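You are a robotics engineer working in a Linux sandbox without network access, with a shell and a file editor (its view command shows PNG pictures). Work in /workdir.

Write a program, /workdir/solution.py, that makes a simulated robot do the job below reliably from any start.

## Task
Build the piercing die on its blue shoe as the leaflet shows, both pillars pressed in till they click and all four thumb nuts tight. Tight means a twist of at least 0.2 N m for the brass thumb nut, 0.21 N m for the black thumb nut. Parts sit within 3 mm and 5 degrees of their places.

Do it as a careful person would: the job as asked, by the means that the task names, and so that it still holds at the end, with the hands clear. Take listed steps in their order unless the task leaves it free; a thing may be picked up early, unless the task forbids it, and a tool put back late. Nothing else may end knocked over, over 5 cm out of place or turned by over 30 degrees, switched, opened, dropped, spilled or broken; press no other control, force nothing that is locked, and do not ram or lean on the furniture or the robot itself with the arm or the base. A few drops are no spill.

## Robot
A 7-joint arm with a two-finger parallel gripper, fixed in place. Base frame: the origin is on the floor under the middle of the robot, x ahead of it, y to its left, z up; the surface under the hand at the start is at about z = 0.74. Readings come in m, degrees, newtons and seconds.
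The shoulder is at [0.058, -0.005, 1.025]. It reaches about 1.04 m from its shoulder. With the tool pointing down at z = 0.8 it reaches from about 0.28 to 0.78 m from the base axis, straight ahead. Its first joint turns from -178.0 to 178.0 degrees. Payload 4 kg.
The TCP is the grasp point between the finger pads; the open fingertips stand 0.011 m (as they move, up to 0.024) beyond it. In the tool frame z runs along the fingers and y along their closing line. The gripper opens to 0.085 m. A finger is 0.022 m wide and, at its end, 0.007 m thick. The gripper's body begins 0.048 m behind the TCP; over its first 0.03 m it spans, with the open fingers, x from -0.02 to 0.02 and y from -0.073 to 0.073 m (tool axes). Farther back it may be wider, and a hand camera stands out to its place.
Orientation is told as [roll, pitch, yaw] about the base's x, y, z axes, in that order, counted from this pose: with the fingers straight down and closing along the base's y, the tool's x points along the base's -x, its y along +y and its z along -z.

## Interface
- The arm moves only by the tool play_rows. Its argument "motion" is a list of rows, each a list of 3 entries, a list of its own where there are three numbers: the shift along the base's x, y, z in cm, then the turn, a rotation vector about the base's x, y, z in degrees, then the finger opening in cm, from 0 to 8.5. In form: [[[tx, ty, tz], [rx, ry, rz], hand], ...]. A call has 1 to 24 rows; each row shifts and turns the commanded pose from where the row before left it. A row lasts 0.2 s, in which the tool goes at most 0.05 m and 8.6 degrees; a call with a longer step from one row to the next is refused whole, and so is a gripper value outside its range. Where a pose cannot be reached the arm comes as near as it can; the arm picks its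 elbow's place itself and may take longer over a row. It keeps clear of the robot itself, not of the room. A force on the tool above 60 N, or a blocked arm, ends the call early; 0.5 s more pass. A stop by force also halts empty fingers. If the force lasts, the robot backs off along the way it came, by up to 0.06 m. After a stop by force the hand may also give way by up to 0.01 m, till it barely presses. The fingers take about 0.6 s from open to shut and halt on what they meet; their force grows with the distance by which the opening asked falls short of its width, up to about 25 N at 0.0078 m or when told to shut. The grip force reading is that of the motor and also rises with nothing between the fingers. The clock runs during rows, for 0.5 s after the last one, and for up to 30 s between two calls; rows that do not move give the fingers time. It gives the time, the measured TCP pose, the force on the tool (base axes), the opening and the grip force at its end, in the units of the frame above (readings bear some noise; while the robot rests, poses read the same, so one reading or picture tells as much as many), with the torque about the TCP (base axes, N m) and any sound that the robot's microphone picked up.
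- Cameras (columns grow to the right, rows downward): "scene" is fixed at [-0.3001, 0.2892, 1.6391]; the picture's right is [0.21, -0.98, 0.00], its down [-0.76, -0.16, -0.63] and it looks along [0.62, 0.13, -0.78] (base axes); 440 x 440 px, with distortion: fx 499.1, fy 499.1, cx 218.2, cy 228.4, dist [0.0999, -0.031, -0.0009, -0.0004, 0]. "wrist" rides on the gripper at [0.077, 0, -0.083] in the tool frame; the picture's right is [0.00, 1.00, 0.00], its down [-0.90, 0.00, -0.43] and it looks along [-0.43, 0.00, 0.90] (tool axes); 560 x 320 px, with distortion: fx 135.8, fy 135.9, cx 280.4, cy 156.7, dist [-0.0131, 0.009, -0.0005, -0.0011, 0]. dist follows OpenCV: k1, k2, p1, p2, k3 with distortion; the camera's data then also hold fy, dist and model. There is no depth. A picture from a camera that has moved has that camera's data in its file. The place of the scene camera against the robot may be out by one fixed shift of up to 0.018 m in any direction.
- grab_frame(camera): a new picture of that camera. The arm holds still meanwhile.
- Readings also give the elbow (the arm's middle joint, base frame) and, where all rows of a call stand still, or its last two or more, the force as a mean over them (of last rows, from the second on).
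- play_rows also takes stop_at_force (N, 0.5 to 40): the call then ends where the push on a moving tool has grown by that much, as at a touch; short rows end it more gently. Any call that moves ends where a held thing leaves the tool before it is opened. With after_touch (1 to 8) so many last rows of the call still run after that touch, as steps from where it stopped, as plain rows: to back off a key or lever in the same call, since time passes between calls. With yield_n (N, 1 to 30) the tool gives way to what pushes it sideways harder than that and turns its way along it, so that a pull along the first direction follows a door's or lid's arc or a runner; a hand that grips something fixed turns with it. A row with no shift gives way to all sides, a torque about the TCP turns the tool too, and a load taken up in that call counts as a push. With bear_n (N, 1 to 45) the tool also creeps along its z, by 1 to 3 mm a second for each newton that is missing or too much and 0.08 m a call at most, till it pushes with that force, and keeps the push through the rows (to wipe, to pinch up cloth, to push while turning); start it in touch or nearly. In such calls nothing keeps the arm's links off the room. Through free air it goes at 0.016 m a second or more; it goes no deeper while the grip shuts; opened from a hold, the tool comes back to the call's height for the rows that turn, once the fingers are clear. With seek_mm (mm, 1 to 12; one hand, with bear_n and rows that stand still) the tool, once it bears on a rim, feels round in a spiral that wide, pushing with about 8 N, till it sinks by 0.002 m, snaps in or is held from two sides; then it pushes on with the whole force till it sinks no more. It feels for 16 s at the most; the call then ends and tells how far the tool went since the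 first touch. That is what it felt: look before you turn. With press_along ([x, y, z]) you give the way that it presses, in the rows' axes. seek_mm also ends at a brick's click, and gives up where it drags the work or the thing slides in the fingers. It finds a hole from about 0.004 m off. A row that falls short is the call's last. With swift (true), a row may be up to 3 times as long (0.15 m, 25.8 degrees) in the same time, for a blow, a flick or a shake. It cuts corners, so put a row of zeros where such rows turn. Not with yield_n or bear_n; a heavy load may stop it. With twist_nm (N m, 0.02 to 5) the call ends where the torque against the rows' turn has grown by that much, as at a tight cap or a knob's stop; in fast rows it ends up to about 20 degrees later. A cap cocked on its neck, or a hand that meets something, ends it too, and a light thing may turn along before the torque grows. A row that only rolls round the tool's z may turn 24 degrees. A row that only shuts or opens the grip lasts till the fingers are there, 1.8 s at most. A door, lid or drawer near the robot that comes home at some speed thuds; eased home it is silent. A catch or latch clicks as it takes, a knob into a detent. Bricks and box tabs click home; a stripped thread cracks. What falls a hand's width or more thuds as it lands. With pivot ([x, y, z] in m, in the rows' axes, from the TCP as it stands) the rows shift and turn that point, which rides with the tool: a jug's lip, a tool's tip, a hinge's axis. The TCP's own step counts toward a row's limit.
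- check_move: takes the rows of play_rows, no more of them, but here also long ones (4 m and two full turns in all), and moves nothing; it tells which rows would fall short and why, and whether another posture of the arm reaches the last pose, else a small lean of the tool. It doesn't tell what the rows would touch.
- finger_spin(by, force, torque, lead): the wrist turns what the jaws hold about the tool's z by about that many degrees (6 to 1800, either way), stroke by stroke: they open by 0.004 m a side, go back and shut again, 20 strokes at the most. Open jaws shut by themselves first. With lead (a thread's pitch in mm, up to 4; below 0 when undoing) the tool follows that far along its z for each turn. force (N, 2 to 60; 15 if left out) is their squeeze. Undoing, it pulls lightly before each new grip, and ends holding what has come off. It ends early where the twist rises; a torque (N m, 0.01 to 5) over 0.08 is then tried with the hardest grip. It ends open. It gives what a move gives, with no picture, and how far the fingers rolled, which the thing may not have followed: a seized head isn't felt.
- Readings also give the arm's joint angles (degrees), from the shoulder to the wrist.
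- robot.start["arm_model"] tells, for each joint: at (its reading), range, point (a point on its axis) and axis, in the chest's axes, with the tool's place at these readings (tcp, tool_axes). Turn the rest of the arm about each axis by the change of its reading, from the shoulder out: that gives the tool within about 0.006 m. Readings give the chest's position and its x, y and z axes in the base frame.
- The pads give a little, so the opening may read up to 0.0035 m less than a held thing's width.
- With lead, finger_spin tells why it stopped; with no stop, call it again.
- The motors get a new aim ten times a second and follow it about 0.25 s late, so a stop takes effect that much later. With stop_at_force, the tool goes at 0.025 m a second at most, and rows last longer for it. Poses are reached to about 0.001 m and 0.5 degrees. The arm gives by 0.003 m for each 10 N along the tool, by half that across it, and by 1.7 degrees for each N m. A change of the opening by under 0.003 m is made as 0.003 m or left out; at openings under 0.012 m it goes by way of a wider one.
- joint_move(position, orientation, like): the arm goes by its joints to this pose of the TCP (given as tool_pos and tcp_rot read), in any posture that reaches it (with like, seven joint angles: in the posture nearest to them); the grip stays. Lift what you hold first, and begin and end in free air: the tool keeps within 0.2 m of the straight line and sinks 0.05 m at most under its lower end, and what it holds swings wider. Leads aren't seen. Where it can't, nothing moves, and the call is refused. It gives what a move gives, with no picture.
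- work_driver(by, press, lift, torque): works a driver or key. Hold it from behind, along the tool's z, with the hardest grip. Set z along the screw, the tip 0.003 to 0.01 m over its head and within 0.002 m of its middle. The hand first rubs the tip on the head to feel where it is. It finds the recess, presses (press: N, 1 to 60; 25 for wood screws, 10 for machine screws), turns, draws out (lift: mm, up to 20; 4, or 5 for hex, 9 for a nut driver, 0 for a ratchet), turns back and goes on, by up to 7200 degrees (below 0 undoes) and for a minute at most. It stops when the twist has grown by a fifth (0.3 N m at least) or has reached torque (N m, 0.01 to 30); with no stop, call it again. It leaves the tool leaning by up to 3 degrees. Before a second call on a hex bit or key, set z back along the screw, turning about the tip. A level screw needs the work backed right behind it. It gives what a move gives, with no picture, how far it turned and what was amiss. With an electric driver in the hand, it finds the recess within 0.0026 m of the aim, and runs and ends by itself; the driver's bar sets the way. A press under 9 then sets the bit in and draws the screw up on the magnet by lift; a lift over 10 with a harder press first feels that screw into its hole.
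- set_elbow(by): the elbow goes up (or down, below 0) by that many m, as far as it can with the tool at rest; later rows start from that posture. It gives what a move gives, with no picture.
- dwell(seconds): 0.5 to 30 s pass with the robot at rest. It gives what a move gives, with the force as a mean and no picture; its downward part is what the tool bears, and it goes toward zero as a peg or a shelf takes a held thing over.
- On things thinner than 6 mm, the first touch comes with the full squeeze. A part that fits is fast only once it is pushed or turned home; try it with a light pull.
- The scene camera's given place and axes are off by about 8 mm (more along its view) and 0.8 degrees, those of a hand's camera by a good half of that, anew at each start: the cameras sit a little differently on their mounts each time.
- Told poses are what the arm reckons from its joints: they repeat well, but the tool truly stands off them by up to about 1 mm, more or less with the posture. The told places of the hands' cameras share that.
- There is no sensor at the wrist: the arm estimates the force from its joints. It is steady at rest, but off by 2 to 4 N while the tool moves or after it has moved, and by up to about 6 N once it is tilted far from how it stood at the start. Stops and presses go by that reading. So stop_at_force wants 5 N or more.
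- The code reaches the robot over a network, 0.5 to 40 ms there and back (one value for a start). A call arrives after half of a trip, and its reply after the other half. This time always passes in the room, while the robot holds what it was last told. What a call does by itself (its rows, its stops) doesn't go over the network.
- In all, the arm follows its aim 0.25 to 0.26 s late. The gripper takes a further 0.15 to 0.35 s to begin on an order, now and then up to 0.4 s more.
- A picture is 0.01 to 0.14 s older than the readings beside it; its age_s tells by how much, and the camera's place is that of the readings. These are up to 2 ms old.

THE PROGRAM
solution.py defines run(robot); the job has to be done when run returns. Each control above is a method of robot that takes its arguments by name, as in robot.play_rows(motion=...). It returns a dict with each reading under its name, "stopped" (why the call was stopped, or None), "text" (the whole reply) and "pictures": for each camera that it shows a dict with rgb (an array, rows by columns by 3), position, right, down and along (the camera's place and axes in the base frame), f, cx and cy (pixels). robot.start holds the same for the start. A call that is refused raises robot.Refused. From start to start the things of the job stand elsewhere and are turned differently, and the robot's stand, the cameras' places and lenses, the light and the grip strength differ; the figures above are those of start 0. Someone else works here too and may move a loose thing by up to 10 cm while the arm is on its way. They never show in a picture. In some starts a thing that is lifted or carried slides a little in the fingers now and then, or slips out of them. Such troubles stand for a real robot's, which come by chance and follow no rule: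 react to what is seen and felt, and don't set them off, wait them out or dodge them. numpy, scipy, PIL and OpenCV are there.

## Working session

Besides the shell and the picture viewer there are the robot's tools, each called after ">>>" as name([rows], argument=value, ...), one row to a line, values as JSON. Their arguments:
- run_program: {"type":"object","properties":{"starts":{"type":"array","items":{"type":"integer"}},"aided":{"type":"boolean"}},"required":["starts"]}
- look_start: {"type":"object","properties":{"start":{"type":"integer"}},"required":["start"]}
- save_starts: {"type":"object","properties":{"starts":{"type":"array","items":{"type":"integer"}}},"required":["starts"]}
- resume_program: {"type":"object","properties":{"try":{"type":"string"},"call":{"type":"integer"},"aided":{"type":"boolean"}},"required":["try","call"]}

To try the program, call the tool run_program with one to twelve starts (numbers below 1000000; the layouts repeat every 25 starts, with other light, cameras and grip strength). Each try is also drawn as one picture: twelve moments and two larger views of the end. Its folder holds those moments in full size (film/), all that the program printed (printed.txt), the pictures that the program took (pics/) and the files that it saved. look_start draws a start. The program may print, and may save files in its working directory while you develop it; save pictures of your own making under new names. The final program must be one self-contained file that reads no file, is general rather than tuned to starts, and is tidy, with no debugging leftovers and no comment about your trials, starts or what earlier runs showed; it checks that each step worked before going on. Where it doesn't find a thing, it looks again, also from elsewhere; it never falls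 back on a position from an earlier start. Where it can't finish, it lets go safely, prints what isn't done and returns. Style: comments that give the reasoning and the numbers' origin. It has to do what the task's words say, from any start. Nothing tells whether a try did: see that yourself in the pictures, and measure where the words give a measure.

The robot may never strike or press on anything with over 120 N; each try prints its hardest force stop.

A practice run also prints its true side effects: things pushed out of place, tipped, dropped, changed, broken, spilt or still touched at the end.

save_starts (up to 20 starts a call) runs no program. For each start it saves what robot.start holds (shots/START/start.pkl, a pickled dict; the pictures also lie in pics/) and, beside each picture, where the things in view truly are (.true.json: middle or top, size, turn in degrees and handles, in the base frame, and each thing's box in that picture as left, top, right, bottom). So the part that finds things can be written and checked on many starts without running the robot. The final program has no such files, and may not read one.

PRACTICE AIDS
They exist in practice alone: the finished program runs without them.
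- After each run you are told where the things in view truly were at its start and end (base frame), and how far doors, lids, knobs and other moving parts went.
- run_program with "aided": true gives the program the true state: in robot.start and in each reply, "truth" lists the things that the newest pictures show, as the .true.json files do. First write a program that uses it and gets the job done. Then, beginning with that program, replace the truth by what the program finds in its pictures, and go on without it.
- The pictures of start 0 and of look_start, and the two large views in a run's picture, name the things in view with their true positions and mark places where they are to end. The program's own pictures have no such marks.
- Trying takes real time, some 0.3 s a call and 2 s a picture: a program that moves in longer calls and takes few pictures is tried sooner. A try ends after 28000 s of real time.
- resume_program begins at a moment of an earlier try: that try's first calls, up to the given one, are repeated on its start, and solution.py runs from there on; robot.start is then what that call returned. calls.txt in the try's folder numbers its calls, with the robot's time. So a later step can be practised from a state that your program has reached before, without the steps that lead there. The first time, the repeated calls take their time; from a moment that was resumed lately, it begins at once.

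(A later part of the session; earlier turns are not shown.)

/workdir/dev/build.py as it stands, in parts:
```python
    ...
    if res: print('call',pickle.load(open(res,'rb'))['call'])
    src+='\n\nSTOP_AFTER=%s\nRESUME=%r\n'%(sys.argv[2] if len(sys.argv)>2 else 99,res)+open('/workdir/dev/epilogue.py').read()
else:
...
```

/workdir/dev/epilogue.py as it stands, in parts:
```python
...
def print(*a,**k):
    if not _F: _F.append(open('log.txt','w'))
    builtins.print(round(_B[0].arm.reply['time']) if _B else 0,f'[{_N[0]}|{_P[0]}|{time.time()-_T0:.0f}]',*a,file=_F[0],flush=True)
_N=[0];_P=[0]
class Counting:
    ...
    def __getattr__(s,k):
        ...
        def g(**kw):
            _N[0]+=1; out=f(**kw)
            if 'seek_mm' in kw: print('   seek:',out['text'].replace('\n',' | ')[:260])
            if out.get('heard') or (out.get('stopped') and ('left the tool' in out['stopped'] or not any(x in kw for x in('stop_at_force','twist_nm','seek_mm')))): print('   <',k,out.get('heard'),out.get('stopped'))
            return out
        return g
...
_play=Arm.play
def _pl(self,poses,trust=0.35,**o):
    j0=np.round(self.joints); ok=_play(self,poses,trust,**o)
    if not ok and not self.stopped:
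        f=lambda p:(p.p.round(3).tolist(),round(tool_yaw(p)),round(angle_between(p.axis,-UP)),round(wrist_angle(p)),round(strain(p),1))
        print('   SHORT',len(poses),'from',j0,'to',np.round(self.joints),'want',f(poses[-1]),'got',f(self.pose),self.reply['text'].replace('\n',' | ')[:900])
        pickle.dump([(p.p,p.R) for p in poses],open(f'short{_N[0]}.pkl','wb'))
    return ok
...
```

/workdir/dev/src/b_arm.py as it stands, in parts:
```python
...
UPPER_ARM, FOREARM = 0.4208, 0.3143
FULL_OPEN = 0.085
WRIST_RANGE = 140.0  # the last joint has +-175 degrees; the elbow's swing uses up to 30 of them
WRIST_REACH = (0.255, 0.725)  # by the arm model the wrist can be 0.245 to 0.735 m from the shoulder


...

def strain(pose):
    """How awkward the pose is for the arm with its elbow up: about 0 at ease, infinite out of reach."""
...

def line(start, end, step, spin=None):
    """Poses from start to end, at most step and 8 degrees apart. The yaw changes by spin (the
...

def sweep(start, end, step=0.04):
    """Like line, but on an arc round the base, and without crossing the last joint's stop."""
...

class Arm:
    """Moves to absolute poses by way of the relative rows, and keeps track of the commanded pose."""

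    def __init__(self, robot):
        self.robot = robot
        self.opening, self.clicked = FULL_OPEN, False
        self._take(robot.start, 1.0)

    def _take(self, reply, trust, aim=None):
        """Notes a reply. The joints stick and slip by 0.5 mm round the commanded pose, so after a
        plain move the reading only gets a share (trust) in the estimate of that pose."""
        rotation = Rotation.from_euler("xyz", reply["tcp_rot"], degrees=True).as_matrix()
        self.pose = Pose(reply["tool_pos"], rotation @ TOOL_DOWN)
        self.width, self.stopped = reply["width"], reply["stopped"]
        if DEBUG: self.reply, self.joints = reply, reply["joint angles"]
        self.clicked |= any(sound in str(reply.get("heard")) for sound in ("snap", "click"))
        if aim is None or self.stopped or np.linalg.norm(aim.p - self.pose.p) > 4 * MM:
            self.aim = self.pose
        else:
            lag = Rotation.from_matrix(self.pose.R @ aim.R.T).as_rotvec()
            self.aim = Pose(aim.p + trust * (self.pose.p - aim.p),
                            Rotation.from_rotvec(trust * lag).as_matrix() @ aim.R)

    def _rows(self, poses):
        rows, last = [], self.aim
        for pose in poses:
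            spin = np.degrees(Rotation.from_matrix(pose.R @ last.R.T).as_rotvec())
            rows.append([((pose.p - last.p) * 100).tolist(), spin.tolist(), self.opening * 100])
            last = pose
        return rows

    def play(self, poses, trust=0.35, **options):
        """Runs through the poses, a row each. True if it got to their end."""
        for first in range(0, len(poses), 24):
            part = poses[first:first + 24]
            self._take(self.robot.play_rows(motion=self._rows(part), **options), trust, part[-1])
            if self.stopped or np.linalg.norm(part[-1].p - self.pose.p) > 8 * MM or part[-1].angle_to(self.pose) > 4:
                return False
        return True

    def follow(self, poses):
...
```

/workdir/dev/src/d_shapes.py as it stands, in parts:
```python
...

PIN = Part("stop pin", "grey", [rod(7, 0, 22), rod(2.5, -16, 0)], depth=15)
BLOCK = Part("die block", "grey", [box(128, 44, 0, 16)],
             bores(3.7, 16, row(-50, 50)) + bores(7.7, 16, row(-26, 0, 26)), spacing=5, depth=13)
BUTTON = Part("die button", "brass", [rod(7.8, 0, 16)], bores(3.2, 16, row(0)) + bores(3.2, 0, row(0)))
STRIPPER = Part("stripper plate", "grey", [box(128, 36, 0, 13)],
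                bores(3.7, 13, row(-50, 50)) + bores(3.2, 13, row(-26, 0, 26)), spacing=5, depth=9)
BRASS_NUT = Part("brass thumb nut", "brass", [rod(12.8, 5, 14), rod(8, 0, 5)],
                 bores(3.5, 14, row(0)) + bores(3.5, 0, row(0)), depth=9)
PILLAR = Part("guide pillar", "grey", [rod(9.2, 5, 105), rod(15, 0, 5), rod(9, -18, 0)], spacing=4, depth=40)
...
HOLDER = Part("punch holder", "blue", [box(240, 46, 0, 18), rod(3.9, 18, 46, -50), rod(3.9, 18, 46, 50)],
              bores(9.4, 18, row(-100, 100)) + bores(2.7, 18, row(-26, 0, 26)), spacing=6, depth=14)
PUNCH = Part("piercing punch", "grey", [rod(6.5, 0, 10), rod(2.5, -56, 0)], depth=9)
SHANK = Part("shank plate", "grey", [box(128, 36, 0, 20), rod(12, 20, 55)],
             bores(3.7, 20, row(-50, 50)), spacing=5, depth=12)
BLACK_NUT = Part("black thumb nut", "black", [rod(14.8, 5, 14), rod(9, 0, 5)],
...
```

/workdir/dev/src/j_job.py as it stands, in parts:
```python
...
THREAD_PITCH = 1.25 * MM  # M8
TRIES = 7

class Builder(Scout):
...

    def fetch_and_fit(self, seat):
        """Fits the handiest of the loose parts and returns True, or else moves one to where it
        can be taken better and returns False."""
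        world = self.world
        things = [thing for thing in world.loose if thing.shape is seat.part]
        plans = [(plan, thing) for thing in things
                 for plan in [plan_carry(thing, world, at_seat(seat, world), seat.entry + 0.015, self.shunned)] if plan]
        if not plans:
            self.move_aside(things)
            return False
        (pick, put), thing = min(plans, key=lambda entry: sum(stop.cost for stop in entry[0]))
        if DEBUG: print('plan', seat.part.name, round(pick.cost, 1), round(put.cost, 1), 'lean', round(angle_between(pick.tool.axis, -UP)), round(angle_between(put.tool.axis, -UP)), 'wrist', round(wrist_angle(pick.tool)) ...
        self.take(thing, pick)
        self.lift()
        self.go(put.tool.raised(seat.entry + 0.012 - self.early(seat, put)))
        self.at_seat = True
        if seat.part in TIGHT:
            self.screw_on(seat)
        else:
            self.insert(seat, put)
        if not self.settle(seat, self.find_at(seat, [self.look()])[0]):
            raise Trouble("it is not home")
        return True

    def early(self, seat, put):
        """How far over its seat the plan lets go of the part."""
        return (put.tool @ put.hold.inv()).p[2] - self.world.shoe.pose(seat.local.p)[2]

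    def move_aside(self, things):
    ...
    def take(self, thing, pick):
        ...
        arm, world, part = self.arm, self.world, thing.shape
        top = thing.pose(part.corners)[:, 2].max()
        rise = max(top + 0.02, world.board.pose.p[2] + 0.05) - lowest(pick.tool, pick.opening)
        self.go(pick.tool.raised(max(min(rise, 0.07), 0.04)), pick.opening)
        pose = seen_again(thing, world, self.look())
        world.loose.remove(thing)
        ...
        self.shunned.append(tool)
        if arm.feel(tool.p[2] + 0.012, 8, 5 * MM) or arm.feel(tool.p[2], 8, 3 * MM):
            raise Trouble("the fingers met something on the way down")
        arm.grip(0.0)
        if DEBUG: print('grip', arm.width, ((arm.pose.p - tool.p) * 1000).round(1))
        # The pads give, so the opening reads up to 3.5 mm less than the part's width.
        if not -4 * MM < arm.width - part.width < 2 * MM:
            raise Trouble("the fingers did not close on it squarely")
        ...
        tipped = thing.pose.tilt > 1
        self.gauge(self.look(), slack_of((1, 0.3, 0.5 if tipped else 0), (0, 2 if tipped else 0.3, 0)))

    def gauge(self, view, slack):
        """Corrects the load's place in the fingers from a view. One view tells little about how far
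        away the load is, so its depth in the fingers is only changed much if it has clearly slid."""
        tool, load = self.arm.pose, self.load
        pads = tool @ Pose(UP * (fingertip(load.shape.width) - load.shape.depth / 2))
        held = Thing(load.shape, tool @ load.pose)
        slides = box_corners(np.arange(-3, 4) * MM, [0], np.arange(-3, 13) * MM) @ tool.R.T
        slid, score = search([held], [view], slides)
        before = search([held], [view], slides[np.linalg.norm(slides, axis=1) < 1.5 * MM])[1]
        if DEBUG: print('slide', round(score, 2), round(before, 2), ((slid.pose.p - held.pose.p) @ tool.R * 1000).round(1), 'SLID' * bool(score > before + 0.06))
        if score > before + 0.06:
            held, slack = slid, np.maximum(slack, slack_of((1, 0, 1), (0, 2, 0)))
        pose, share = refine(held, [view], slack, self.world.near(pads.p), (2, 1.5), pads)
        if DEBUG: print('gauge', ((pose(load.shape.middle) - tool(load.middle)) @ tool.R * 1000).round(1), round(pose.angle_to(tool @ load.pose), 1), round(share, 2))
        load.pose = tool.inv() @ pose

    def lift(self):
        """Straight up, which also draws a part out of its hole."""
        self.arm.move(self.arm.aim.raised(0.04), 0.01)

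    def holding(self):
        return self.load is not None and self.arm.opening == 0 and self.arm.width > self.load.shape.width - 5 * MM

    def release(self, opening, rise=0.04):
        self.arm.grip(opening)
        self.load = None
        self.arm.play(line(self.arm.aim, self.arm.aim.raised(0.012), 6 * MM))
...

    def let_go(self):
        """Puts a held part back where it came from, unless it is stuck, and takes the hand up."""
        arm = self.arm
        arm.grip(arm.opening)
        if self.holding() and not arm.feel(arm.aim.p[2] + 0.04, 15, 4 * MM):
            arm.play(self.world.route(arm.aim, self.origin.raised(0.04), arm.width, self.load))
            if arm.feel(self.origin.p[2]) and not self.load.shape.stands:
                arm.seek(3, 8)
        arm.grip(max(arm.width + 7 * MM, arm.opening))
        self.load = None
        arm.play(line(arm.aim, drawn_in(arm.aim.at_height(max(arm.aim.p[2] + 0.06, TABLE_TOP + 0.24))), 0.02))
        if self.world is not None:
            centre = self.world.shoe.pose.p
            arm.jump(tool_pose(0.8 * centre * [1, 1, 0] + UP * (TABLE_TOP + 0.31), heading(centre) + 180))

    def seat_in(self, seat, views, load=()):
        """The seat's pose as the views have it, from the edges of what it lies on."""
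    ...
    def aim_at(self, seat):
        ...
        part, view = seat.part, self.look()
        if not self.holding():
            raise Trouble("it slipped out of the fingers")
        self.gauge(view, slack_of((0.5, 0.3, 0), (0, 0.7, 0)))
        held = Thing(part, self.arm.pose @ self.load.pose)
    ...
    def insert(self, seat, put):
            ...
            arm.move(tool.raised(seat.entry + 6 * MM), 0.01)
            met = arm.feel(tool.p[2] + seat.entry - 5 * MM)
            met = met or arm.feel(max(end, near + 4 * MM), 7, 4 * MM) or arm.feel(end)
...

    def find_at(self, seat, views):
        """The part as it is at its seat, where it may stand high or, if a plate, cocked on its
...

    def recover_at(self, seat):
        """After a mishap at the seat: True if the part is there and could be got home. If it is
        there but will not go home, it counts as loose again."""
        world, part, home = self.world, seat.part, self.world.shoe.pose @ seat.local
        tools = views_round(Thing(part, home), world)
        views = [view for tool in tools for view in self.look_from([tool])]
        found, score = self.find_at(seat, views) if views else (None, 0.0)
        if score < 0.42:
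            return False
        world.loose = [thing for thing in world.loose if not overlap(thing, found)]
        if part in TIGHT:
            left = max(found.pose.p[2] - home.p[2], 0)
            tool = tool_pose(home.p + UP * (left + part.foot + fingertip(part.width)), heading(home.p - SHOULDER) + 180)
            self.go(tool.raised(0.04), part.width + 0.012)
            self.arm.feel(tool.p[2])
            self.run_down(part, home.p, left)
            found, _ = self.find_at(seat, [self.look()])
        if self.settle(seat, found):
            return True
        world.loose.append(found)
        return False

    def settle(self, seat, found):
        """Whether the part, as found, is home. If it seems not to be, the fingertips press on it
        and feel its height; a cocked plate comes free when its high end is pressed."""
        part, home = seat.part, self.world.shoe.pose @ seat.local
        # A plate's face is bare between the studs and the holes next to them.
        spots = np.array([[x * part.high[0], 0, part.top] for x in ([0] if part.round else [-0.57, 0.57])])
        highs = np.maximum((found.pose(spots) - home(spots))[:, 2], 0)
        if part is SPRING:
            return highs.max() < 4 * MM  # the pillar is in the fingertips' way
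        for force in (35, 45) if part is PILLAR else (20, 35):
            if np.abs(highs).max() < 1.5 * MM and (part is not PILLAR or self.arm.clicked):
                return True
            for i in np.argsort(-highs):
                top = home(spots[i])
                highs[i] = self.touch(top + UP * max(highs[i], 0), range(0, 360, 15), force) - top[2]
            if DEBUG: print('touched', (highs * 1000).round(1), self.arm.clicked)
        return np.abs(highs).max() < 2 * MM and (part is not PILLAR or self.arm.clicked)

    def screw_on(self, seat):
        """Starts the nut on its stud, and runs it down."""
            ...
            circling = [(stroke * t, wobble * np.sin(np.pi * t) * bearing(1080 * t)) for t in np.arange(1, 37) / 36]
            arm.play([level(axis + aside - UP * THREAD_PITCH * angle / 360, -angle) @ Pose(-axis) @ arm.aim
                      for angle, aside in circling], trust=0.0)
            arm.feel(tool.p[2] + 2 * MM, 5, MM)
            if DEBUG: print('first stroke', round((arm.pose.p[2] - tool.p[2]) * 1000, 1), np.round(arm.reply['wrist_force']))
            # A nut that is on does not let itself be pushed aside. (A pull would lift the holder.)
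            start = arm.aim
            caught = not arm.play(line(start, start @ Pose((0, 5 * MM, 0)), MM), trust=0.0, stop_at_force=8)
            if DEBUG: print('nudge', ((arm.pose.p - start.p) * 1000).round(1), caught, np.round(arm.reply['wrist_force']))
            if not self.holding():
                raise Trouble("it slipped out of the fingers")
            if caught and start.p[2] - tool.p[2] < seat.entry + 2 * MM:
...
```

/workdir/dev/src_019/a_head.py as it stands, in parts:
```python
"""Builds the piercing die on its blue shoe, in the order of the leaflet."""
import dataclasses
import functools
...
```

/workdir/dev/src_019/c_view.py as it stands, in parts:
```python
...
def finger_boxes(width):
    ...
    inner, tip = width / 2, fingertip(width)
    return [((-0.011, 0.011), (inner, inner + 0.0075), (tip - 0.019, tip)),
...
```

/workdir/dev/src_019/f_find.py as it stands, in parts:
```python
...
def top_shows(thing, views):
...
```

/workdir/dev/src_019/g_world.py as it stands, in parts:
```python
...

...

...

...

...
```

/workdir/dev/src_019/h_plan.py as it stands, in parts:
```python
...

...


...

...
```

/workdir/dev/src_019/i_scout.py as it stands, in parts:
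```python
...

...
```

```bash
cd /workdir/dev; cp -r src src_020; python3 - <<'EOF'
from ed import *
# ---- arm
between('b_arm.py','def strain(pose):','def line(start',
'''def stretch(pose):
    """How awkward the pose is for the arm with its elbow up, but for the last joint: about 0 at
    ease, infinite out of reach."""
    wrist = wrist_of(pose)
    out, reach = np.hypot(*wrist[:2]), np.linalg.norm(wrist)
    if not WRIST_REACH[0] < reach < WRIST_REACH[1] or out < 0.15:
        return np.inf
    rise = np.arctan2(wrist[2], out) + np.arccos((UPPER_ARM ** 2 + reach ** 2 - FOREARM ** 2) / (2 * UPPER_ARM * reach))
    bend = angle_between(wrist - UPPER_ARM * (np.cos(rise) * bearing(heading(wrist)) + np.sin(rise) * UP), pose.axis)
    if bend > 110:  # the sixth joint ends at 117 degrees
        return np.inf
    # A straight wrist makes its two roll joints spin against each other.
    return 0.5 * max(1 - bend / 15, 0) + 20 * max(reach - WRIST_REACH[1] + 0.025, WRIST_REACH[0] + 0.025 - reach, 0)


def strain(pose):
    """The same with the last joint."""
    wound = abs(wrist_angle(pose)) / WRIST_RANGE
    return stretch(pose) + 0.4 * wound ** 4 if wound <= 1 else np.inf


def drawn_in(pose):
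    """The pose, moved towards or away from the shoulder until the arm can get there."""
    outward = bearing(heading(wrist_of(pose)))
    nearby = (pose.shifted(outward * far * MM) for far in sorted(range(-300, 200, 4), key=abs))
    return next((other for other in nearby if stretch(other) < np.inf), pose)


''')
between('b_arm.py','def sweep(start','def sweep(start','''def within_reach(start, poses, step):
    """The way from start through the poses, drawn in where it has to be."""
    poses = [drawn_in(pose) for pose in poses]
    return [pose for a, b in zip([start] + poses, poses) for pose in line(a, b, 1.1 * step)]


''')
between('b_arm.py','class Arm:',None,'''class Arm:
    """Moves to absolute poses by way of the relative rows, and keeps track of the commanded pose,
    which differs from the measured one while the tool bears on something."""

    def __init__(self, robot):
        self.robot = robot
        self.opening, self.clicked = FULL_OPEN, False
        self._note(robot.start)

    def _note(self, reply, aim=None):
        rotation = Rotation.from_euler("xyz", reply["tcp_rot"], degrees=True).as_matrix()
        self.pose, self.width = Pose(reply["tool_pos"], rotation @ TOOL_DOWN), reply["width"]
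        self.stopped = reply["stopped"] or (OUT_OF_REACH if OUT_OF_REACH in reply["text"] else None)
        self.clicked |= any(sound in str(reply.get("heard")) for sound in ("snap", "click"))
        self.aim = self.pose if aim is None or self.stopped else aim
        if DEBUG: self.reply, self.joints = reply, reply["joint angles"]

    def _rows(self, poses):
        rows, last = [], self.aim
        for pose in poses:
            spin = np.degrees(Rotation.from_matrix(pose.R @ last.R.T).as_rotvec())
            rows.append([((pose.p - last.p) * 100).tolist(), spin.tolist(), self.opening * 100])
            last = pose
        return rows

    def play(self, poses, **options):
        """Runs through the poses, a row each. True if nothing stopped it."""
        for first in range(0, len(poses), MOST_ROWS):
            part = poses[first:first + MOST_ROWS]
            self._note(self.robot.play_rows(motion=self._rows(part), **options), part[-1])
            if self.stopped:
                return False
        return True

    def follow(self, poses):
        """Runs through the poses, which lie in free air, and comes to rest. The joints stick and
        slip by 0.5 mm round the commanded pose, so the reading only gets a share in its estimate."""
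        if not self.play(poses + poses[-1:] * 2):
            raise Trouble(f"the arm was held up ({self.stopped})")
        miss = self.pose.p - self.aim.p
        if np.linalg.norm(miss) > 8 * MM:
            raise Trouble("the arm was held up")
        lag = Rotation.from_matrix(self.pose.R @ self.aim.R.T).as_rotvec()
        self.aim = Pose(self.aim.p + 0.35 * miss, Rotation.from_rotvec(0.35 * lag).as_matrix() @ self.aim.R)

    def move(self, end, step=0.02):
        self.follow(line(self.aim, end, step))

    def jump(self, pose):
        """Goes to a pose high over the table by the joints, into a posture with the elbow on top."""
        like = [heading(wrist_of(pose)), 20, 0, 90, 0, 70, wrist_angle(pose)]
        angles = Rotation.from_matrix(pose.R @ TOOL_DOWN).as_euler("xyz", degrees=True)
        try:
            self._note(self.robot.joint_move(position=pose.p.tolist(), orientation=angles.tolist(), like=like))
        except self.robot.Refused:
            self.play(within_reach(self.aim, sweep(self.aim, pose), 0.04))

    def feel(self, z, force=6.0, step=2 * MM):
        """Goes straight up or down to z, or till the force has changed by that much. True if it was
        stopped. The force reading jumps by several newtons in free air too, so a stop only counts
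        when the next one comes at the same height."""
        column = self.aim
        for _ in range(4):
            before = self.pose.p[2]
            rows = line(self.aim, column.at_height(z), max(step, abs(z - self.aim.p[2]) / (MOST_ROWS - 1)))
            if self.play(rows, stop_at_force=force):
                return False
            if "row's line" not in self.stopped:
                break
            self.aim = column.at_height(self.pose.p[2])
            if abs(self.pose.p[2] - before) < MM:
                break
        return True

    def press(self, force):
        """Pushes down by that force. The arm gives by about 0.5 mm for each newton."""
        self.feel(self.pose.p[2] - (3 + 0.6 * force) * MM, force, MM)

    def seek(self, reach_mm, force):
        """Bears down and feels round for a hole."""
        self._note(self.robot.play_rows(motion=self._rows([self.aim] * 3), bear_n=force, seek_mm=reach_mm,
                                        press_along=[0, 0, -1]))

    def roll(self, degrees, step=13.0, lead=0.0, **options):
        """Turns the tool about its own axis, clockwise from above, and sinks by lead for each turn.
        True if it got round. Rows of over 13 degrees outrun the last joint and swing the elbow."""
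        angles = np.linspace(0, degrees, int(np.ceil(abs(degrees) / step)) + 1)[1:]
        return self.play([self.aim @ level(UP * lead * angle / 360, angle) for angle in angles], **options)

    def grip(self, opening):
        self.opening = float(np.clip(opening, 0.0, FULL_OPEN))
        self.play([self.aim])
''')
sub('b_arm.py','FULL_OPEN = 0.085\n','FULL_OPEN = 0.085\nMOST_ROWS = 24\nOUT_OF_REACH = "out of reach"\n')
# ---- finger model
sub('c_view.py','''    return [((-0.011, 0.011), (inner, inner + 0.0075), (tip - 0.019, tip)),
''','''    return [((-0.011, 0.011), (inner, inner + 0.0075), (tip - 0.019, tip)),
            ((-0.008, 0.008), (inner + 0.0075, inner + 0.0105), (tip - 0.019, tip - 0.007)),
''')
sub('g_world.py','(4, 5, 7, 7, 7, 10), (1, 1.5, 2, 2, 2, 3)','(4, 4, 5, 7, 7, 7, 10), (1, 1, 1.5, 2, 2, 2, 3)')
between('g_world.py','def drawn_in(pose):','class World:','')
between('g_world.py','    def route(self','    def free_spots','''    def route(self, start, end, widths, load=None):
        """The poses up, and those across and down again, for a hand with any of the widths. The way
        across is as low as leaves 15 mm round the hand and its load, but over the tallest loose
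        part (55 mm), wherever that has been put."""
        things, step = self.obstacles(), 0.025 if load else 0.04
        floor = self.shoe.pose.p[2] + 0.043
        lows = [pose.p[2] + max(floor - lowest(pose, min(widths), load), 0) for pose in (start, end)]
        best = (-np.inf, None, None)
        for z in np.arange(min(lows), max(lows) + 0.22, 0.015):
            first = drawn_in(start.at_height(max(z, lows[0])))
            across = within_reach(first, sweep(first, drawn_in(end.at_height(max(z, lows[1]))), step), step)
            room = min(hand_gap(pose, width, things, 0.015, load) for width in widths
                       for a, b in zip([first] + across, across) for pose in line(a, b, 0.02))
            best = max(best, (room, first, across), key=lambda entry: entry[0])
            if room >= 0.015:
                break
        _, first, across = best
        up = within_reach(start, line(start, start.at_height(first.p[2]), step), step)
        down = within_reach(across[-1], line(end.at_height(across[-1].p[2]), end, step), step)
        # A row of rest keeps the arm, which follows 0.25 s late, from cutting a corner.
        return up + up[-1:], across + across[-1:] * bool(down) + down

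''')
sub('d_shapes.py','rod(2.5, -16, 0)], depth=15)','rod(2.5, -16, 0)], depth=19)')
sub('d_shapes.py','spacing=5, depth=13)','spacing=5, depth=14)')
sub('d_shapes.py','row(-26, 0, 26)), spacing=5, depth=9)','row(-26, 0, 26)), spacing=5, depth=11)')
sub('d_shapes.py','bores(3.5, 0, row(0)), depth=9)','bores(3.5, 0, row(0)), depth=12)',0)
sub('d_shapes.py','spacing=6, depth=14)','spacing=6, depth=16)')
sub('d_shapes.py','spacing=5, depth=12)','spacing=5, depth=17)')
EOF
sed -n '/^def sweep/,/^class/p' src/b_arm.py; cat t11.py
```

```text
def sweep(start, end, step=0.04):
    """Like line, but on an arc round the base, and without crossing the last joint's stop."""
    arc = wrap(heading(wrist_of(end)) - heading(wrist_of(start)))
    spin = arc + wrist_angle(end) - wrist_angle(start)
    a, b = start.p - SHOULDER, turn(UP, -arc) @ (end.p - SHOULDER)
    length = np.linalg.norm(b - a) + np.radians(abs(arc)) * max(np.hypot(*a[:2]), np.hypot(*b[:2]))
    poses = line(start, end, step * max(np.linalg.norm(end.p - start.p), 1e-6) / max(length, 1e-6), spin)
    shares = np.arange(1, len(poses) + 1) / len(poses)
    return [Pose(SHOULDER + turn(UP, arc * t) @ (a + (b - a) * t), pose.R) for t, pose in zip(shares, poses)]


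class Arm:
from lib import *
SH={s.name:s for s in [SHOE,BOARD,RACK,LEAFLET]+[x[0] for x in STEPS]}
def world_from(s):
    f=[f'/workdir/tmp/world{k}.pkl' for k in (s,s+25) if os.path.exists(f'/workdir/tmp/world{k}.pkl')]
    if f:
        T=[Thing(SH[n],Pose(p,R)) for n,p,R in pickle.load(open(f[0],'rb'))]
        w=World(T[0]); w.board,w.rack,w.leaflet=T[1:4]; w.loose=T[4:]
    else:
        S=true_shoe(s); w=World(Thing(SHOE,S)); w.board=Thing(BOARD,S@level((0,-.05,-.022))); w.rack=Thing(RACK,S@level((-.2725,.0475,.008)))
        w.leaflet=Thing(LEAFLET,S@level((0.0,.165,-.034))@Pose(R=turn([1,0,0],-30)))
        w.loose=[Thing(p,w.rack.pose@level(np.array(pl)*MM)) for p,pl in RACK_PLACES]
        for t in truth(s):
            p=SH[t['name']]
            if p.stands:
                R=turn(UP,t['yaw']) if t['tilt']<5 else S.R@turn([1,0,0],-t['tilt'])
                w.loose.append(Thing(p,Pose(t['centre']-R@p.middle,R)))
    w.map_ground(); return w
def desc(pl,w):
    a,b=pl; h=a.hold; 
    return f"c{a.cost:.1f}+{b.cost:.1f} lean{angle_between(a.tool.axis,-UP):.0f}/{angle_between(b.tool.axis,-UP):.0f} x{h((0,0,0.02))[0]*1000:.0f}"
if __name__=='__main__':
  for s in map(int,sys.argv[1:]):
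    w=world_from(s); out=[]; t0=time.time()
    for part,places,h,e in STEPS:
        for pl in places:
            seat=Seat(part,pl,h,e); c=[t for t in w.loose if t.shape is part]
            if c:
                th=min(c,key=lambda t:t.pose.tilt); t=time.time()
                p=plan_carry(th,w,at_seat(seat,w),seat.entry+0.02); tag=''
                if not p: p=plan_carry(th,w,set_aside(th,w),0.04); tag='ASIDE '
                if not p and not part.round: p=plan_drag(th,w); tag='DRAG '
                if not p: out.append(f'FAIL {part.name} t{th.pose.tilt:.0f}')
                elif tag or p[0].cost+p[1].cost>2.0 or angle_between(p[0].tool.axis,-UP)>5: out.append(f'{tag}{part.name.split()[-1 if "plate" not in part.name else 0]} t{th.pose.tilt:.0f} {desc(p,w)}'+(f' {time.time()-t:.0f}s' if time.time()-t>3 else ''))
                w.loose.remove(th)
            w.built.append(Thing(part,w.shoe.pose@seat.local))
    print(s,'%.0fs'%(time.time()-t0),' | '.join(out),flush=True)
```

```bash
cd /workdir/dev; python3 - <<'EOF'
from ed import *
sub('b_arm.py','''    return [pose for a, b in zip([start] + poses, poses) for pose in line(a, b, 1.1 * step)]''',
'''    return [pose for a, b in zip([start] + poses, poses)
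            for pose in (line(a, b, step) if np.linalg.norm(b.p - a.p) > 1.2 * step else [b])]''')
sub('h_plan.py','''MOST_LEAN = 62.0  # beyond this the gripper's base meets the board before the fingers do
''','''MOST_LEAN = 62.0  # beyond this the gripper's base meets the board before the fingers do
HOVER = 0.06  # this far over a grasp, the fingers clear the tallest loose part (55 mm)
''')
sub('h_plan.py','limit - cost, 0.04, thing)','limit - cost, HOVER, thing)')
sub('h_plan.py','np.inf, 0.04, thing)','np.inf, HOVER, thing)')
# ---- scout
between('i_scout.py','    def go(self','    def find_shoe','''    def travel(self, tool, opening):
        """Empty fingers only go to the opening once they are up, clear of what they were at."""
        arm = self.arm
        change = opening is not None and opening != arm.opening
        up, onward = self.world.route(arm.aim, tool, [arm.width] + [opening] * change, self.load)
        if change:
            arm.follow(up)
            up, arm.opening = [], opening
            if opening == 0:
                arm.grip(0.0)
        arm.follow(up + onward)

    def go(self, tool, opening=None):
        """Travels to the pose. If the arm gets to a joint's end, it tries again from a fresh posture."""
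        try:
            self.travel(tool, opening)
        except Trouble:
            if self.arm.stopped != OUT_OF_REACH:
                raise
            if DEBUG: print('   go again')
            self.rest()
            self.travel(tool, opening)

    def rest(self):
        """Takes the hand straight up, and to an easy pose in front of the shoe, over everything."""
        arm, z = self.arm, TABLE_TOP + 0.31
        arm.play(within_reach(arm.aim, line(arm.aim, arm.aim.at_height(max(z, arm.aim.p[2])), 0.03), 0.03))
        way = heading(self.world.shoe.pose.p if self.world else arm.aim.p)
        arm.jump(tool_pose(0.4 * bearing(way) + z * UP, way + 180))

    def look_from(self, tools):
        """A view from the first of the poses, or from as near as the arm gets, as a list that is
        empty if there is no pose."""
        for tool in tools:
            try:
                self.go(tool, FULL_OPEN)
            except Trouble:
                if self.arm.stopped != OUT_OF_REACH:
                    raise
            return [self.look()]
        return []

''')
between('i_scout.py','    def touch(self','    def sweep_board','''    def touch(self, top, yaws):
        """Touches down on the point with the shut fingertips, and returns the height that they find."""
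        tools = [tool_pose(top + UP * fingertip(0), yaw) for yaw in yaws]
        others = [thing for thing in self.world.obstacles() if thing.distance(top) > 3 * MM]
        tool = min(tools, key=lambda tool: strain(tool) - 200 * hand_gap(tool.raised(3 * MM), 0, others, 5 * MM))
        self.go(tool.raised(0.025), 0.0)
        self.arm.feel(tool.p[2] - 0.025, step=3 * MM)
        return self.arm.pose.p[2] - fingertip(0)

''')
sub('i_scout.py','''    def missing(self):''','''    def follow_shoe(self, views):
        """The shoe lies loose on the board, so a mishap may have shifted it, with all that is on it."""
        world, shoe = self.world, self.world.shoe
        tries = [Thing(SHOE, shoe.pose @ level((0, 0, 0), yaw)) for yaw in np.arange(-6, 7, 1.5)]
        found, score = search(tries, views, lattice(0.03, 0.002), world.built)
        pose, _ = refine(found, views, slack_of((2, 2, 0), (0, 0, 1)), world.built)
        if DEBUG: print('shoe', ((pose.p - shoe.pose.p) * 1000).round(1), round(wrap(pose.yaw - shoe.pose.yaw), 1), round(score, 2))
        if score > 0.35 and np.linalg.norm(pose(SHOE.corners) - shoe.pose(SHOE.corners), axis=1).max() > 2 * MM:
            shift = pose @ shoe.pose.inv()
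            for thing in [shoe] + world.built:
                thing.pose = shift @ thing.pose
            world.map_ground()

    def missing(self):''')
# ---- identify: no pose inside another thing
between('f_find.py','    around, best = world.near(rough.middle, but=rough)','    if thing.shape.reversible and','''    def merit(entry):
        return entry[1] - 0.1 * any(overlap(entry[0], other) for other in around)
    around, fits = world.near(rough.middle, but=rough), []
    place = level(rough.pose(UP * (rough.shape.foot + rough.shape.top) / 2), rough.pose.yaw)
    for part in parts:
        shifts = lattice(0.012 if part.size.max() > 0.03 else 0.006, 2 * MM)
        found = [search([guess], views, shifts, around, world.ground) for guess in stances(part, place, True)]
        for thing, _ in sorted(found, key=merit)[-5:]:
            thing.pose, _ = refine(thing, views, slack_of(2, (8, 8, 0) if part.round else 4), around)
            fits.append(search([thing], views, NO_SHIFT, around))
    thing, score = max(fits, key=merit)
''')
# ---- job
sub('j_job.py','TRIES = 7','TRIES = 10')
between('j_job.py','    def fetch_and_fit','    def early','''    def fetch_and_fit(self, seat):
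        """Fits the handiest of the loose parts and returns True, or else moves one to where it
        can be taken better and returns False."""
        world = self.world
        things = [thing for thing in world.loose if thing.shape is seat.part]
        plans = [(plan, thing) for thing in things
                 for plan in [plan_carry(thing, world, at_seat(seat, world), seat.entry + 0.015, self.shunned)] if plan]
        if not plans:
            self.move_aside(things)
            return False
        (pick, put), thing = min(plans, key=lambda entry: sum(stop.cost for stop in entry[0]))
        if DEBUG: print('plan', seat.part.name, round(pick.cost, 1), round(put.cost, 1), 'lean', round(angle_between(pick.tool.axis, -UP)), round(angle_between(put.tool.axis, -UP)), 'wrist', round(wrist_angle(pick.tool)), round(wrist_angle(put.tool)))
        self.take(thing, pick)
        self.lift()
        self.at_seat = True
        self.go(put.tool.raised(seat.entry + 0.012 - self.early(seat, put)))
        if seat.part in TIGHT:
            self.screw_on(seat)
        else:
            self.insert(seat, put)
        found, score = self.find_at(seat, [self.look()])
        # A button is let go before it is home, and shows too little of itself to be judged by eye.
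        plain = seat.part is not BUTTON and (seat.part is not PILLAR or self.arm.clicked) and score > 0.38
        if not (plain and self.heights(seat, found).max() < 2.5 * MM) and abs(self.settle(seat, found)) > 2 * MM:
            raise Trouble("it is not home")
        return True

''')
between('j_job.py','''        top = thing.pose(part.corners)[:, 2].max()''','''        pose = seen_again''','''        self.go(pick.tool.raised(HOVER), pick.opening)
''')
sub('j_job.py','''        if arm.feel(tool.p[2] + 0.012, 8, 5 * MM) or arm.feel(tool.p[2], 8, 3 * MM):
''','''        arm.feel(tool.p[2], 8, 4 * MM)
        if arm.pose.p[2] > tool.p[2] + 2.5 * MM:
''')
between('j_job.py','''        self.gauge(self.look(), slack_of((1, 0.3''','    def holding','''        self.gauge(self.look(), slack_of((1, 0.3, 0.5 if tipped else 0), (0, 2 if tipped else 0.3, 0)))

    def gauge(self, view, slack, carried=False):
        """Corrects the load's place in the fingers from a view. One view tells little about how far
        away the load is, so that is only changed if the load has been carried and has clearly
        slid, which it does downwards, or has swung between the pads."""
        tool, load = self.arm.pose, self.load
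        pads = tool @ Pose(UP * (fingertip(load.shape.width) - load.shape.depth / 2))
        held = Thing(load.shape, tool @ load.pose)
        if carried:
            pitches = np.arange(-30, 31, 3) if load.shape.round else np.arange(-10, 11, 2)
            tries = [Thing(load.shape, pads @ Pose(R=turn([0, 1, 0], pitch)) @ pads.inv() @ held.pose) for pitch in pitches]
            slides = (np.arange(-1, 2)[:, None, None] * tool.R[:, 0] - np.arange(14)[:, None] * UP).reshape(-1, 3) * MM
            slid, score = search(tries, [view], slides)
            before = search([held], [view], box_corners(np.arange(-1, 2), [0], np.arange(-1, 3)) @ tool.R.T * MM)[1]
            if DEBUG: print('slide', round(score, 2), round(before, 2), ((slid.middle - held.middle) @ tool.R * 1000).round(1), round(slid.pose.angle_to(held.pose)), 'SLID' * bool(score > before + 0.06))
            if score > before + 0.06:
                held, slack = slid, np.maximum(slack, slack_of((0.5, 0, 1), (0, 2, 0)))
        pose, share = refine(held, [view], slack, self.world.near(pads.p), (2, 1.5), pads)
        if DEBUG: print('gauge', ((pose(load.shape.middle) - tool(load.middle)) @ tool.R * 1000).round(1), round(pose.angle_to(tool @ load.pose), 1), round(share, 2))
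        load.pose = tool.inv() @ pose

    def lift(self):
        """Straight up, which also draws a part out of its hole. The heaviest part weighs 8 N."""
        if self.arm.feel(self.arm.aim.p[2] + 0.04, 20, 5 * MM):
            raise Trouble("it does not come up" if self.holding() else "it slipped out of the fingers")

''')
between('j_job.py','    def let_go','    def seat_in','''    def let_go(self):
        """Puts a held part back where it came from, unless it is stuck, and takes the hand away."""
        arm = self.arm
        arm.grip(arm.opening)
        if self.holding() and not arm.feel(arm.aim.p[2] + 0.03, 20, 5 * MM):
            with contextlib.suppress(Trouble, self.robot.Refused):
                self.go(self.origin.raised(0.04))
            if arm.feel(self.origin.p[2]) and self.holding() and not self.load.shape.stands:
                arm.seek(3, 8)
        arm.grip(max(arm.width + 7 * MM, arm.opening))
        self.load = None
        self.rest()

''')
sub('a_head.py','import dataclasses','import contextlib\nimport dataclasses')
sub('j_job.py','self.gauge(view, slack_of((0.5, 0.3, 0), (0, 0.7, 0)))','self.gauge(view, slack_of((0.5, 0.3, 0), (0, 0.7, 0)), carried=True)')
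between('j_job.py','''            met = arm.feel(tool.p[2] + seat.entry - 5 * MM)''','    def find_at','''            if not arm.feel(tool.p[2] + seat.entry - 5 * MM):
                arm.feel(end, 7, 3 * MM)
            if DEBUG: print('down', round((arm.pose.p[2] - tool.p[2]) * 1000, 1), ((arm.pose.p - tool.p) * 1000).round(1)[:2], np.round(arm.reply['wrist_force']))
            for reach in (2, 4):
                if arm.pose.p[2] > near and self.holding():
                    arm.seek(reach, 11)
                    if DEBUG: print('seek', round((arm.pose.p[2] - tool.p[2]) * 1000, 1), ((arm.pose.p - tool.p) * 1000).round(1)[:2], arm.stopped)
                    if near < arm.pose.p[2] < tool.p[2] + seat.entry - 2 * MM:
                        arm.feel(end, 10)
            if not self.holding():
                raise Trouble("it slipped out of the fingers")
            # A button that has drawn the hand far aside is not in its hole but cocked in the mouth.
            cocked = part is BUTTON and np.hypot(*(arm.pose.p - tool.p)[:2]) > 3.5 * MM
            if arm.pose.p[2] <= near and not cocked:
                break
            if arm.feel(tool.p[2] + seat.entry + 0.012, 20, 5 * MM):
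                raise Trouble("it has jammed")
        else:
            raise Trouble("it does not go in")
        if part is PILLAR and not arm.clicked:
            arm.press(28)  # such a fit takes up to 24 N
            if DEBUG: print('press', round((arm.pose.p[2] - tool.p[2]) * 1000, 1), arm.clicked, np.round(arm.reply['wrist_force']))
        self.release(put.opening)

''')
between('j_job.py','    def recover_at','    def screw_on','''    def recover_at(self, seat):
        """After a mishap: True if the part is at its seat and could be got home. If it is there
        but will not go home, it counts as loose again."""
        world, part = self.world, seat.part
        tools = views_round(Thing(part, world.shoe.pose @ seat.local), world)
        views = [view for tool in tools for view in self.look_from([tool])]
        if not views:
            return False
        self.follow_shoe(views)
        home = world.shoe.pose @ seat.local
        found, score = self.find_at(seat, views)
        if score < 0.3 or part is BUTTON and top_shows(found, views) < 0.4:
            return False
        world.loose = [thing for thing in world.loose if not overlap(thing, found)]
        if part in TIGHT and score > 0.45:
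            left = max(found.pose.p[2] - home.p[2], 0)
            tool = tool_pose(home.p + UP * (left + part.foot + fingertip(part.width)), heading(home.p - SHOULDER) + 180)
            self.go(tool.raised(0.04), part.width + 0.012)
            self.arm.feel(tool.p[2])
            self.run_down(part, home.p, left)
            found, _ = self.find_at(seat, [self.look()])
        height = self.settle(seat, found)
        if height > 2 * MM:
            found.pose = found.pose.raised(height - self.heights(seat, found).max())
            world.loose.append(found)
            if part.stands:
                self.move_aside([found])
        return abs(height) <= 2 * MM and (part not in TIGHT or score > 0.45)

    def heights(self, seat, found):
        """How far each of the part's touch points is over its place, as found."""
        spots = touch_points(seat.part)
        return (found.pose(spots) - (self.world.shoe.pose @ seat.local)(spots))[:, 2]

    def settle(self, seat, found):
        """Feels with the fingertips how high the part stands over its seat (far below 0 if it is
        not there), and presses it home if it has gone in at all. A cocked plate comes free when
        its high end is pressed. Returns the height that is left."""
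        arm, part, home = self.arm, seat.part, self.world.shoe.pose @ seat.local
        highs = np.maximum(self.heights(seat, found), 0)
        if part is SPRING:
            return max(highs[0] - 2 * MM, 0)  # by eye, which is good to 2 mm; the pillar is in the fingers' way
        for force in (25, 40):
            for i in np.argsort(-highs):
                top = home(touch_points(part)[i])
                highs[i] = self.touch(top + UP * max(highs[i], 0), range(0, 360, 15)) - top[2]
                if DEBUG: print('touched', round(highs[i] * 1000, 1))
                if (-2 * MM if part is PILLAR and not arm.clicked else 1.2 * MM) < highs[i] < seat.entry - 4 * MM:
                    arm.press(force)
                    highs[i] = arm.pose.p[2] - fingertip(0) - top[2]
                    if DEBUG: print('pressed', round(highs[i] * 1000, 1), arm.clicked)
            if highs.max() < 1.5 * MM and (part is not PILLAR or arm.clicked):
                break
        return highs.max()

''')
between('j_job.py','''            arm.play([level(axis + aside''','''            if not self.holding():
                raise Trouble("it slipped out of the fingers")
            if caught''','''            arm.play([level(axis + aside - UP * THREAD_PITCH * angle / 360, -angle) @ Pose(-axis) @ arm.aim
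                      for angle, aside in circling])
            arm.feel(tool.p[2] + 2 * MM, 5, MM)
            if DEBUG: print('first stroke', round((arm.pose.p[2] - tool.p[2]) * 1000, 1), np.round(arm.reply['wrist_force']))
            # A nut that is on does not let itself be pushed aside. (A pull would lift the holder.)
            start, before = arm.aim, arm.pose.p
            arm.play(line(start, start @ Pose((0, 4 * MM, 0)), 2 * MM))
            caught = np.linalg.norm(arm.pose.p - before) < 1.8 * MM
            if DEBUG: print('nudge', ((arm.pose.p - before) * 1000).round(1), caught, np.round(arm.reply['wrist_force']))
''')
sub('j_job.py','''            arm.grip(0.0)
            before = wrist_angle(arm.aim)''','''            arm.grip(0.0)
            if arm.width < part.width - 5 * MM:
                raise Trouble("it is not on its stud")
            before = wrist_angle(arm.aim)''')
sub('h_plan.py','def spins_of(part):','''def touch_points(part):
    """Places on a part's top with room for the shut fingertips: a plate has one towards each end,
    20 mm from its stud."""
    xs = [0] if part.round else (-0.07, 0.07) if part is HOLDER else (-0.03, 0.03)
    return np.array([[x, 0, part.top] for x in xs])


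def spins_of(part):''')
sub('f_find.py','''    """The share of a steel rod's top face that looks grey. Its flanks only mirror the wood."""
    face = thing.pose(rim_of(thing.shape.solids[0] * [1, 1, 1, 1, 0.5, 1, 1], thing.shape.top))
    shares = [view.sample(view.project(face), view.layers["grey"]).mean() for view in views]''','''    """The share of a rod's top face that shows its colour. The flanks of steel only mirror the wood."""
    part = thing.shape
    face = thing.pose(rim_of(part.solids[0] * [1, 1, 1, 1, 0.7 if part is BUTTON else 0.5, 1, 1], part.top))
    shares = [view.sample(view.project(face), view.layers[part.colour]).mean() for view in views]''')
s=open('epilogue.py').read()
s=s.replace("def _pl(self,poses,trust=0.35,**o):","def _pl(self,poses,**o):").replace("ok=_play(self,poses,trust,**o)","ok=_play(self,poses,**o)").replace("if not ok and not self.stopped:","if not ok and self.stopped==OUT_OF_REACH:").replace("self.reply['text'].replace('\\n',' | ')[:900]","self.reply['text'].split('out of reach')[1].split('\\n')[0]").replace("            if 'seek_mm' in kw: print('   seek:',out['text'].replace('\\n',' | ')[:260])\n","")
s=s.replace("builtins.print(round(_B[0].arm.reply['time']) if _B else 0,f'[{_N[0]}|{_P[0]}|{time.time()-_T0:.0f}]',*a,file=_F[0],flush=True)","builtins.print(round(_B[0].arm.reply['time']) if _B else 0,f'[{_N[0]}|{_P[0]}]',*[str(x).replace('np.float64','') for x in a],file=_F[0],flush=True)")
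open('epilogue.py','w').write(s)
EOF
grep -n "trust" src/*.py; python3 build.py dev; seq 0 24 | xargs -P 8 -n 1 python3 t11.py | sort -n | cut -c1-330
```

```text
2082 lines
0 20s stripper t0 c0.2+0.2 lean10/10 x-8 | pillar t0 c0.3+0.2 lean10/10 x-3 | ASIDE nut t30 c1.7+0.7 lean13/40 x-6 11s
1 10s stripper t0 c0.2+0.2 lean10/10 x-8 | pillar t0 c0.3+0.2 lean10/10 x-3
2 34s stripper t18 c0.3+0.5 lean21/10 x-20 | ASIDE nut t0 c0.5+0.0 lean0/0 x4 11s | pillar t0 c0.2+0.2 lean10/10 x-3 | pillar t0 c0.2+0.2 lean10/10 x-3 | spring t90 c0.8+0.7 lean50/40 x1 | ASIDE nut t0 c0.5+0.2 lean10/10 x-0 8s
3 11s stripper t0 c0.2+0.2 lean10/10 x-8
4 11s stripper t0 c0.2+0.2 lean10/10 x-8 | nut t15 c0.3+0.4 lean15/0 x0
5 47s ASIDE button t90 c0.4+2.9 lean20/46 x-3 27s | stripper t0 c0.2+0.2 lean10/10 x-8 | ASIDE nut t45 c0.3+0.9 lean12/50 x-5 10s
6 16s block t0 c2.5+0.5 lean30/30 x-22 3s | ASIDE stripper t0 c2.7+0.2 lean10/10 x43 5s | spring t90 c0.8+0.7 lean50/40 x1 3s
7 14s pin t0 c0.2+0.2 lean10/10 x-1 | stripper t0 c0.2+0.2 lean10/10 x-8 | pillar t0 c0.4+0.2 lean10/10 x-3 | pillar t0 c0.3+0.3 lean20/20 x-5 | spring t0 c0.3+0.3 lean20/20 x-2 | punch t0 c0.2+0.7 lean10/10 x0
8 37s ASIDE button t75 c0.3+7.5 lean15/10 x0 26s | stripper t0 c0.2+0.2 lean10/10 x-8
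9 45s stripper t0 c0.2+0.2 lean10/10 x-8 | ASIDE nut t30 c0.1+1.1 lean7/17 x7 29s
10 28s stripper t0 c0.2+0.2 lean10/10 x-8 | ASIDE nut t60 c0.8+1.1 lean13/60 x-5 14s
11 23s stripper t0 c0.2+0.2 lean10/10 x-8 | ASIDE nut t15 c0.4+0.2 lean6/10 x-7 12s
12 25s pin t0 c0.2+0.2 lean10/10 x-1 | stripper t0 c0.2+0.2 lean10/10 x-8 | pillar t0 c0.4+0.2 lean10/10 x-3 | pillar t0 c0.3+0.3 lean20/20 x-5 | spring t0 c0.2+0.2 lean10/10 x-1 | punch t0 c0.2+0.7 lean10/10 x0 | ASIDE nut t0 c0.2+0.2 lean10/10 x-0 10s
13 11s button t0 c0.2+0.5 lean10/10 x0 | stripper t0 c0.2+0.2 lean10/10 x-8 | pillar t0 c0.2+0.2 lean10/10 x-3
14 10s stripper t0 c0.2+0.2 lean10/10 x-8 | pillar t0 c0.2+0.2 lean10/10 x-3
15 13s pin t0 c0.2+0.2 lean10/10 x-1 | button t0 c0.2+0.5 lean10/10 x0 | stripper t0 c0.2+0.2 lean10/10 x-8 | pillar t0 c0.4+0.2 lean10/10 x-3 | pillar t0 c0.3+0.3 lean20/20 x-5 | punch t0 c0.2+0.7 lean10/10 x0
16 11s stripper t0 c0.2+0.2 lean10/10 x-8 | pillar t0 c0.2+0.2 lean10/10 x-3 | pillar t0 c0.6+0.2 lean10/10 x-3
17 20s button t0 c0.3+0.8 lean20/20 x-4 4s | stripper t0 c0.2+0.2 lean10/10 x-8 | ASIDE nut t0 c0.2+0.2 lean10/10 x-0 6s | pillar t0 c0.2+0.2 lean10/10 x-3
18 11s stripper t0 c0.2+0.2 lean10/10 x-8 | pillar t0 c0.2+0.2 lean10/10 x-3
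19 11s button t0 c0.2+0.5 lean10/10 x0 | stripper t0 c0.2+0.2 lean10/10 x-8 | pillar t0 c0.2+0.2 lean10/10 x-3 | pillar t0 c0.6+0.2 lean10/10 x-3
20 13s stripper t0 c0.2+0.2 lean10/10 x-8 | spring t90 c0.8+0.7 lean50/40 x1
21 10s stripper t0 c0.2+0.2 lean10/10 x-8 | pillar t0 c0.2+0.2 lean10/10 x-3
22 10s stripper t0 c0.2+0.2 lean10/10 x-8 | spring t0 c0.2+0.2 lean10/10 x-1
23 9s button t0 c0.3+0.8 lean20/20 x-4 | stripper t0 c0.2+0.2 lean10/10 x-8 | pillar t0 c0.2+0.2 lean10/10 x-3 | pillar t0 c0.2+0.2 lean10/10 x-3
24 5s button t0 c0.2+0.5 lean10/10 x0 | stripper t0 c0.2+0.2 lean10/10 x-8 | pillar t0 c0.2+0.2 lean10/10 x-3 | pillar t0 c0.2+0.2 lean10/10 x-3 | spring t0 c0.4+0.3 lean20/20 x-2
```

```bash
cd /workdir/dev; python3 - <<'EOF'
from ed import *
sub('h_plan.py','200 * less + abs(lean) / 20, hold','200 * less + abs(lean) / 10, hold')
EOF
python3 t11.py 3 6 2| cut -c1-300; python3 build.py dev; cat > tri.sh <<'EOF'
#!/bin/bash
# triage: ./tri.sh RUN
for d in /workdir/runs/$1_start*; do echo "=== $(basename $d) $(grep -c '==' $d/log.txt) parts, $(tail -1 $d/log.txt | cut -d' ' -f1) s"; grep -E "TROUBLE|Stopped|SHORT|SLID|go again|aside|Error|==|thud" $d/log.txt | sed 's/stopped in row/row/; s/; the commanded.*//; s/Not fitted.*//' | cut -c1-${2:-130} | awk '/==/{h=$0;next}{if(h){print h;h=""};print}' | head -${3:-14}; done
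EOF
chmod +x tri.sh
```

```text
3 2s 
6 3s block t0 c2.3+0.7 lean20/20 x-22 | ASIDE stripper t0 c2.7+0.2 lean10/10 x43 | spring t90 c0.8+0.7 lean50/40 x1
2 6s stripper t18 c0.3+0.5 lean21/10 x-20 | ASIDE nut t0 c0.5+0.0 lean0/0 x4 | pillar t0 c0.2+0.2 lean10/10 x-3 | pillar t0 c0.2+0.2 lean10/10 x-3 | spring t90 c0.8+0.7 lean50/40 x1 | ASIDE nut t0 c0.5+0.2 lean10/10 x-0
2082 lines
```

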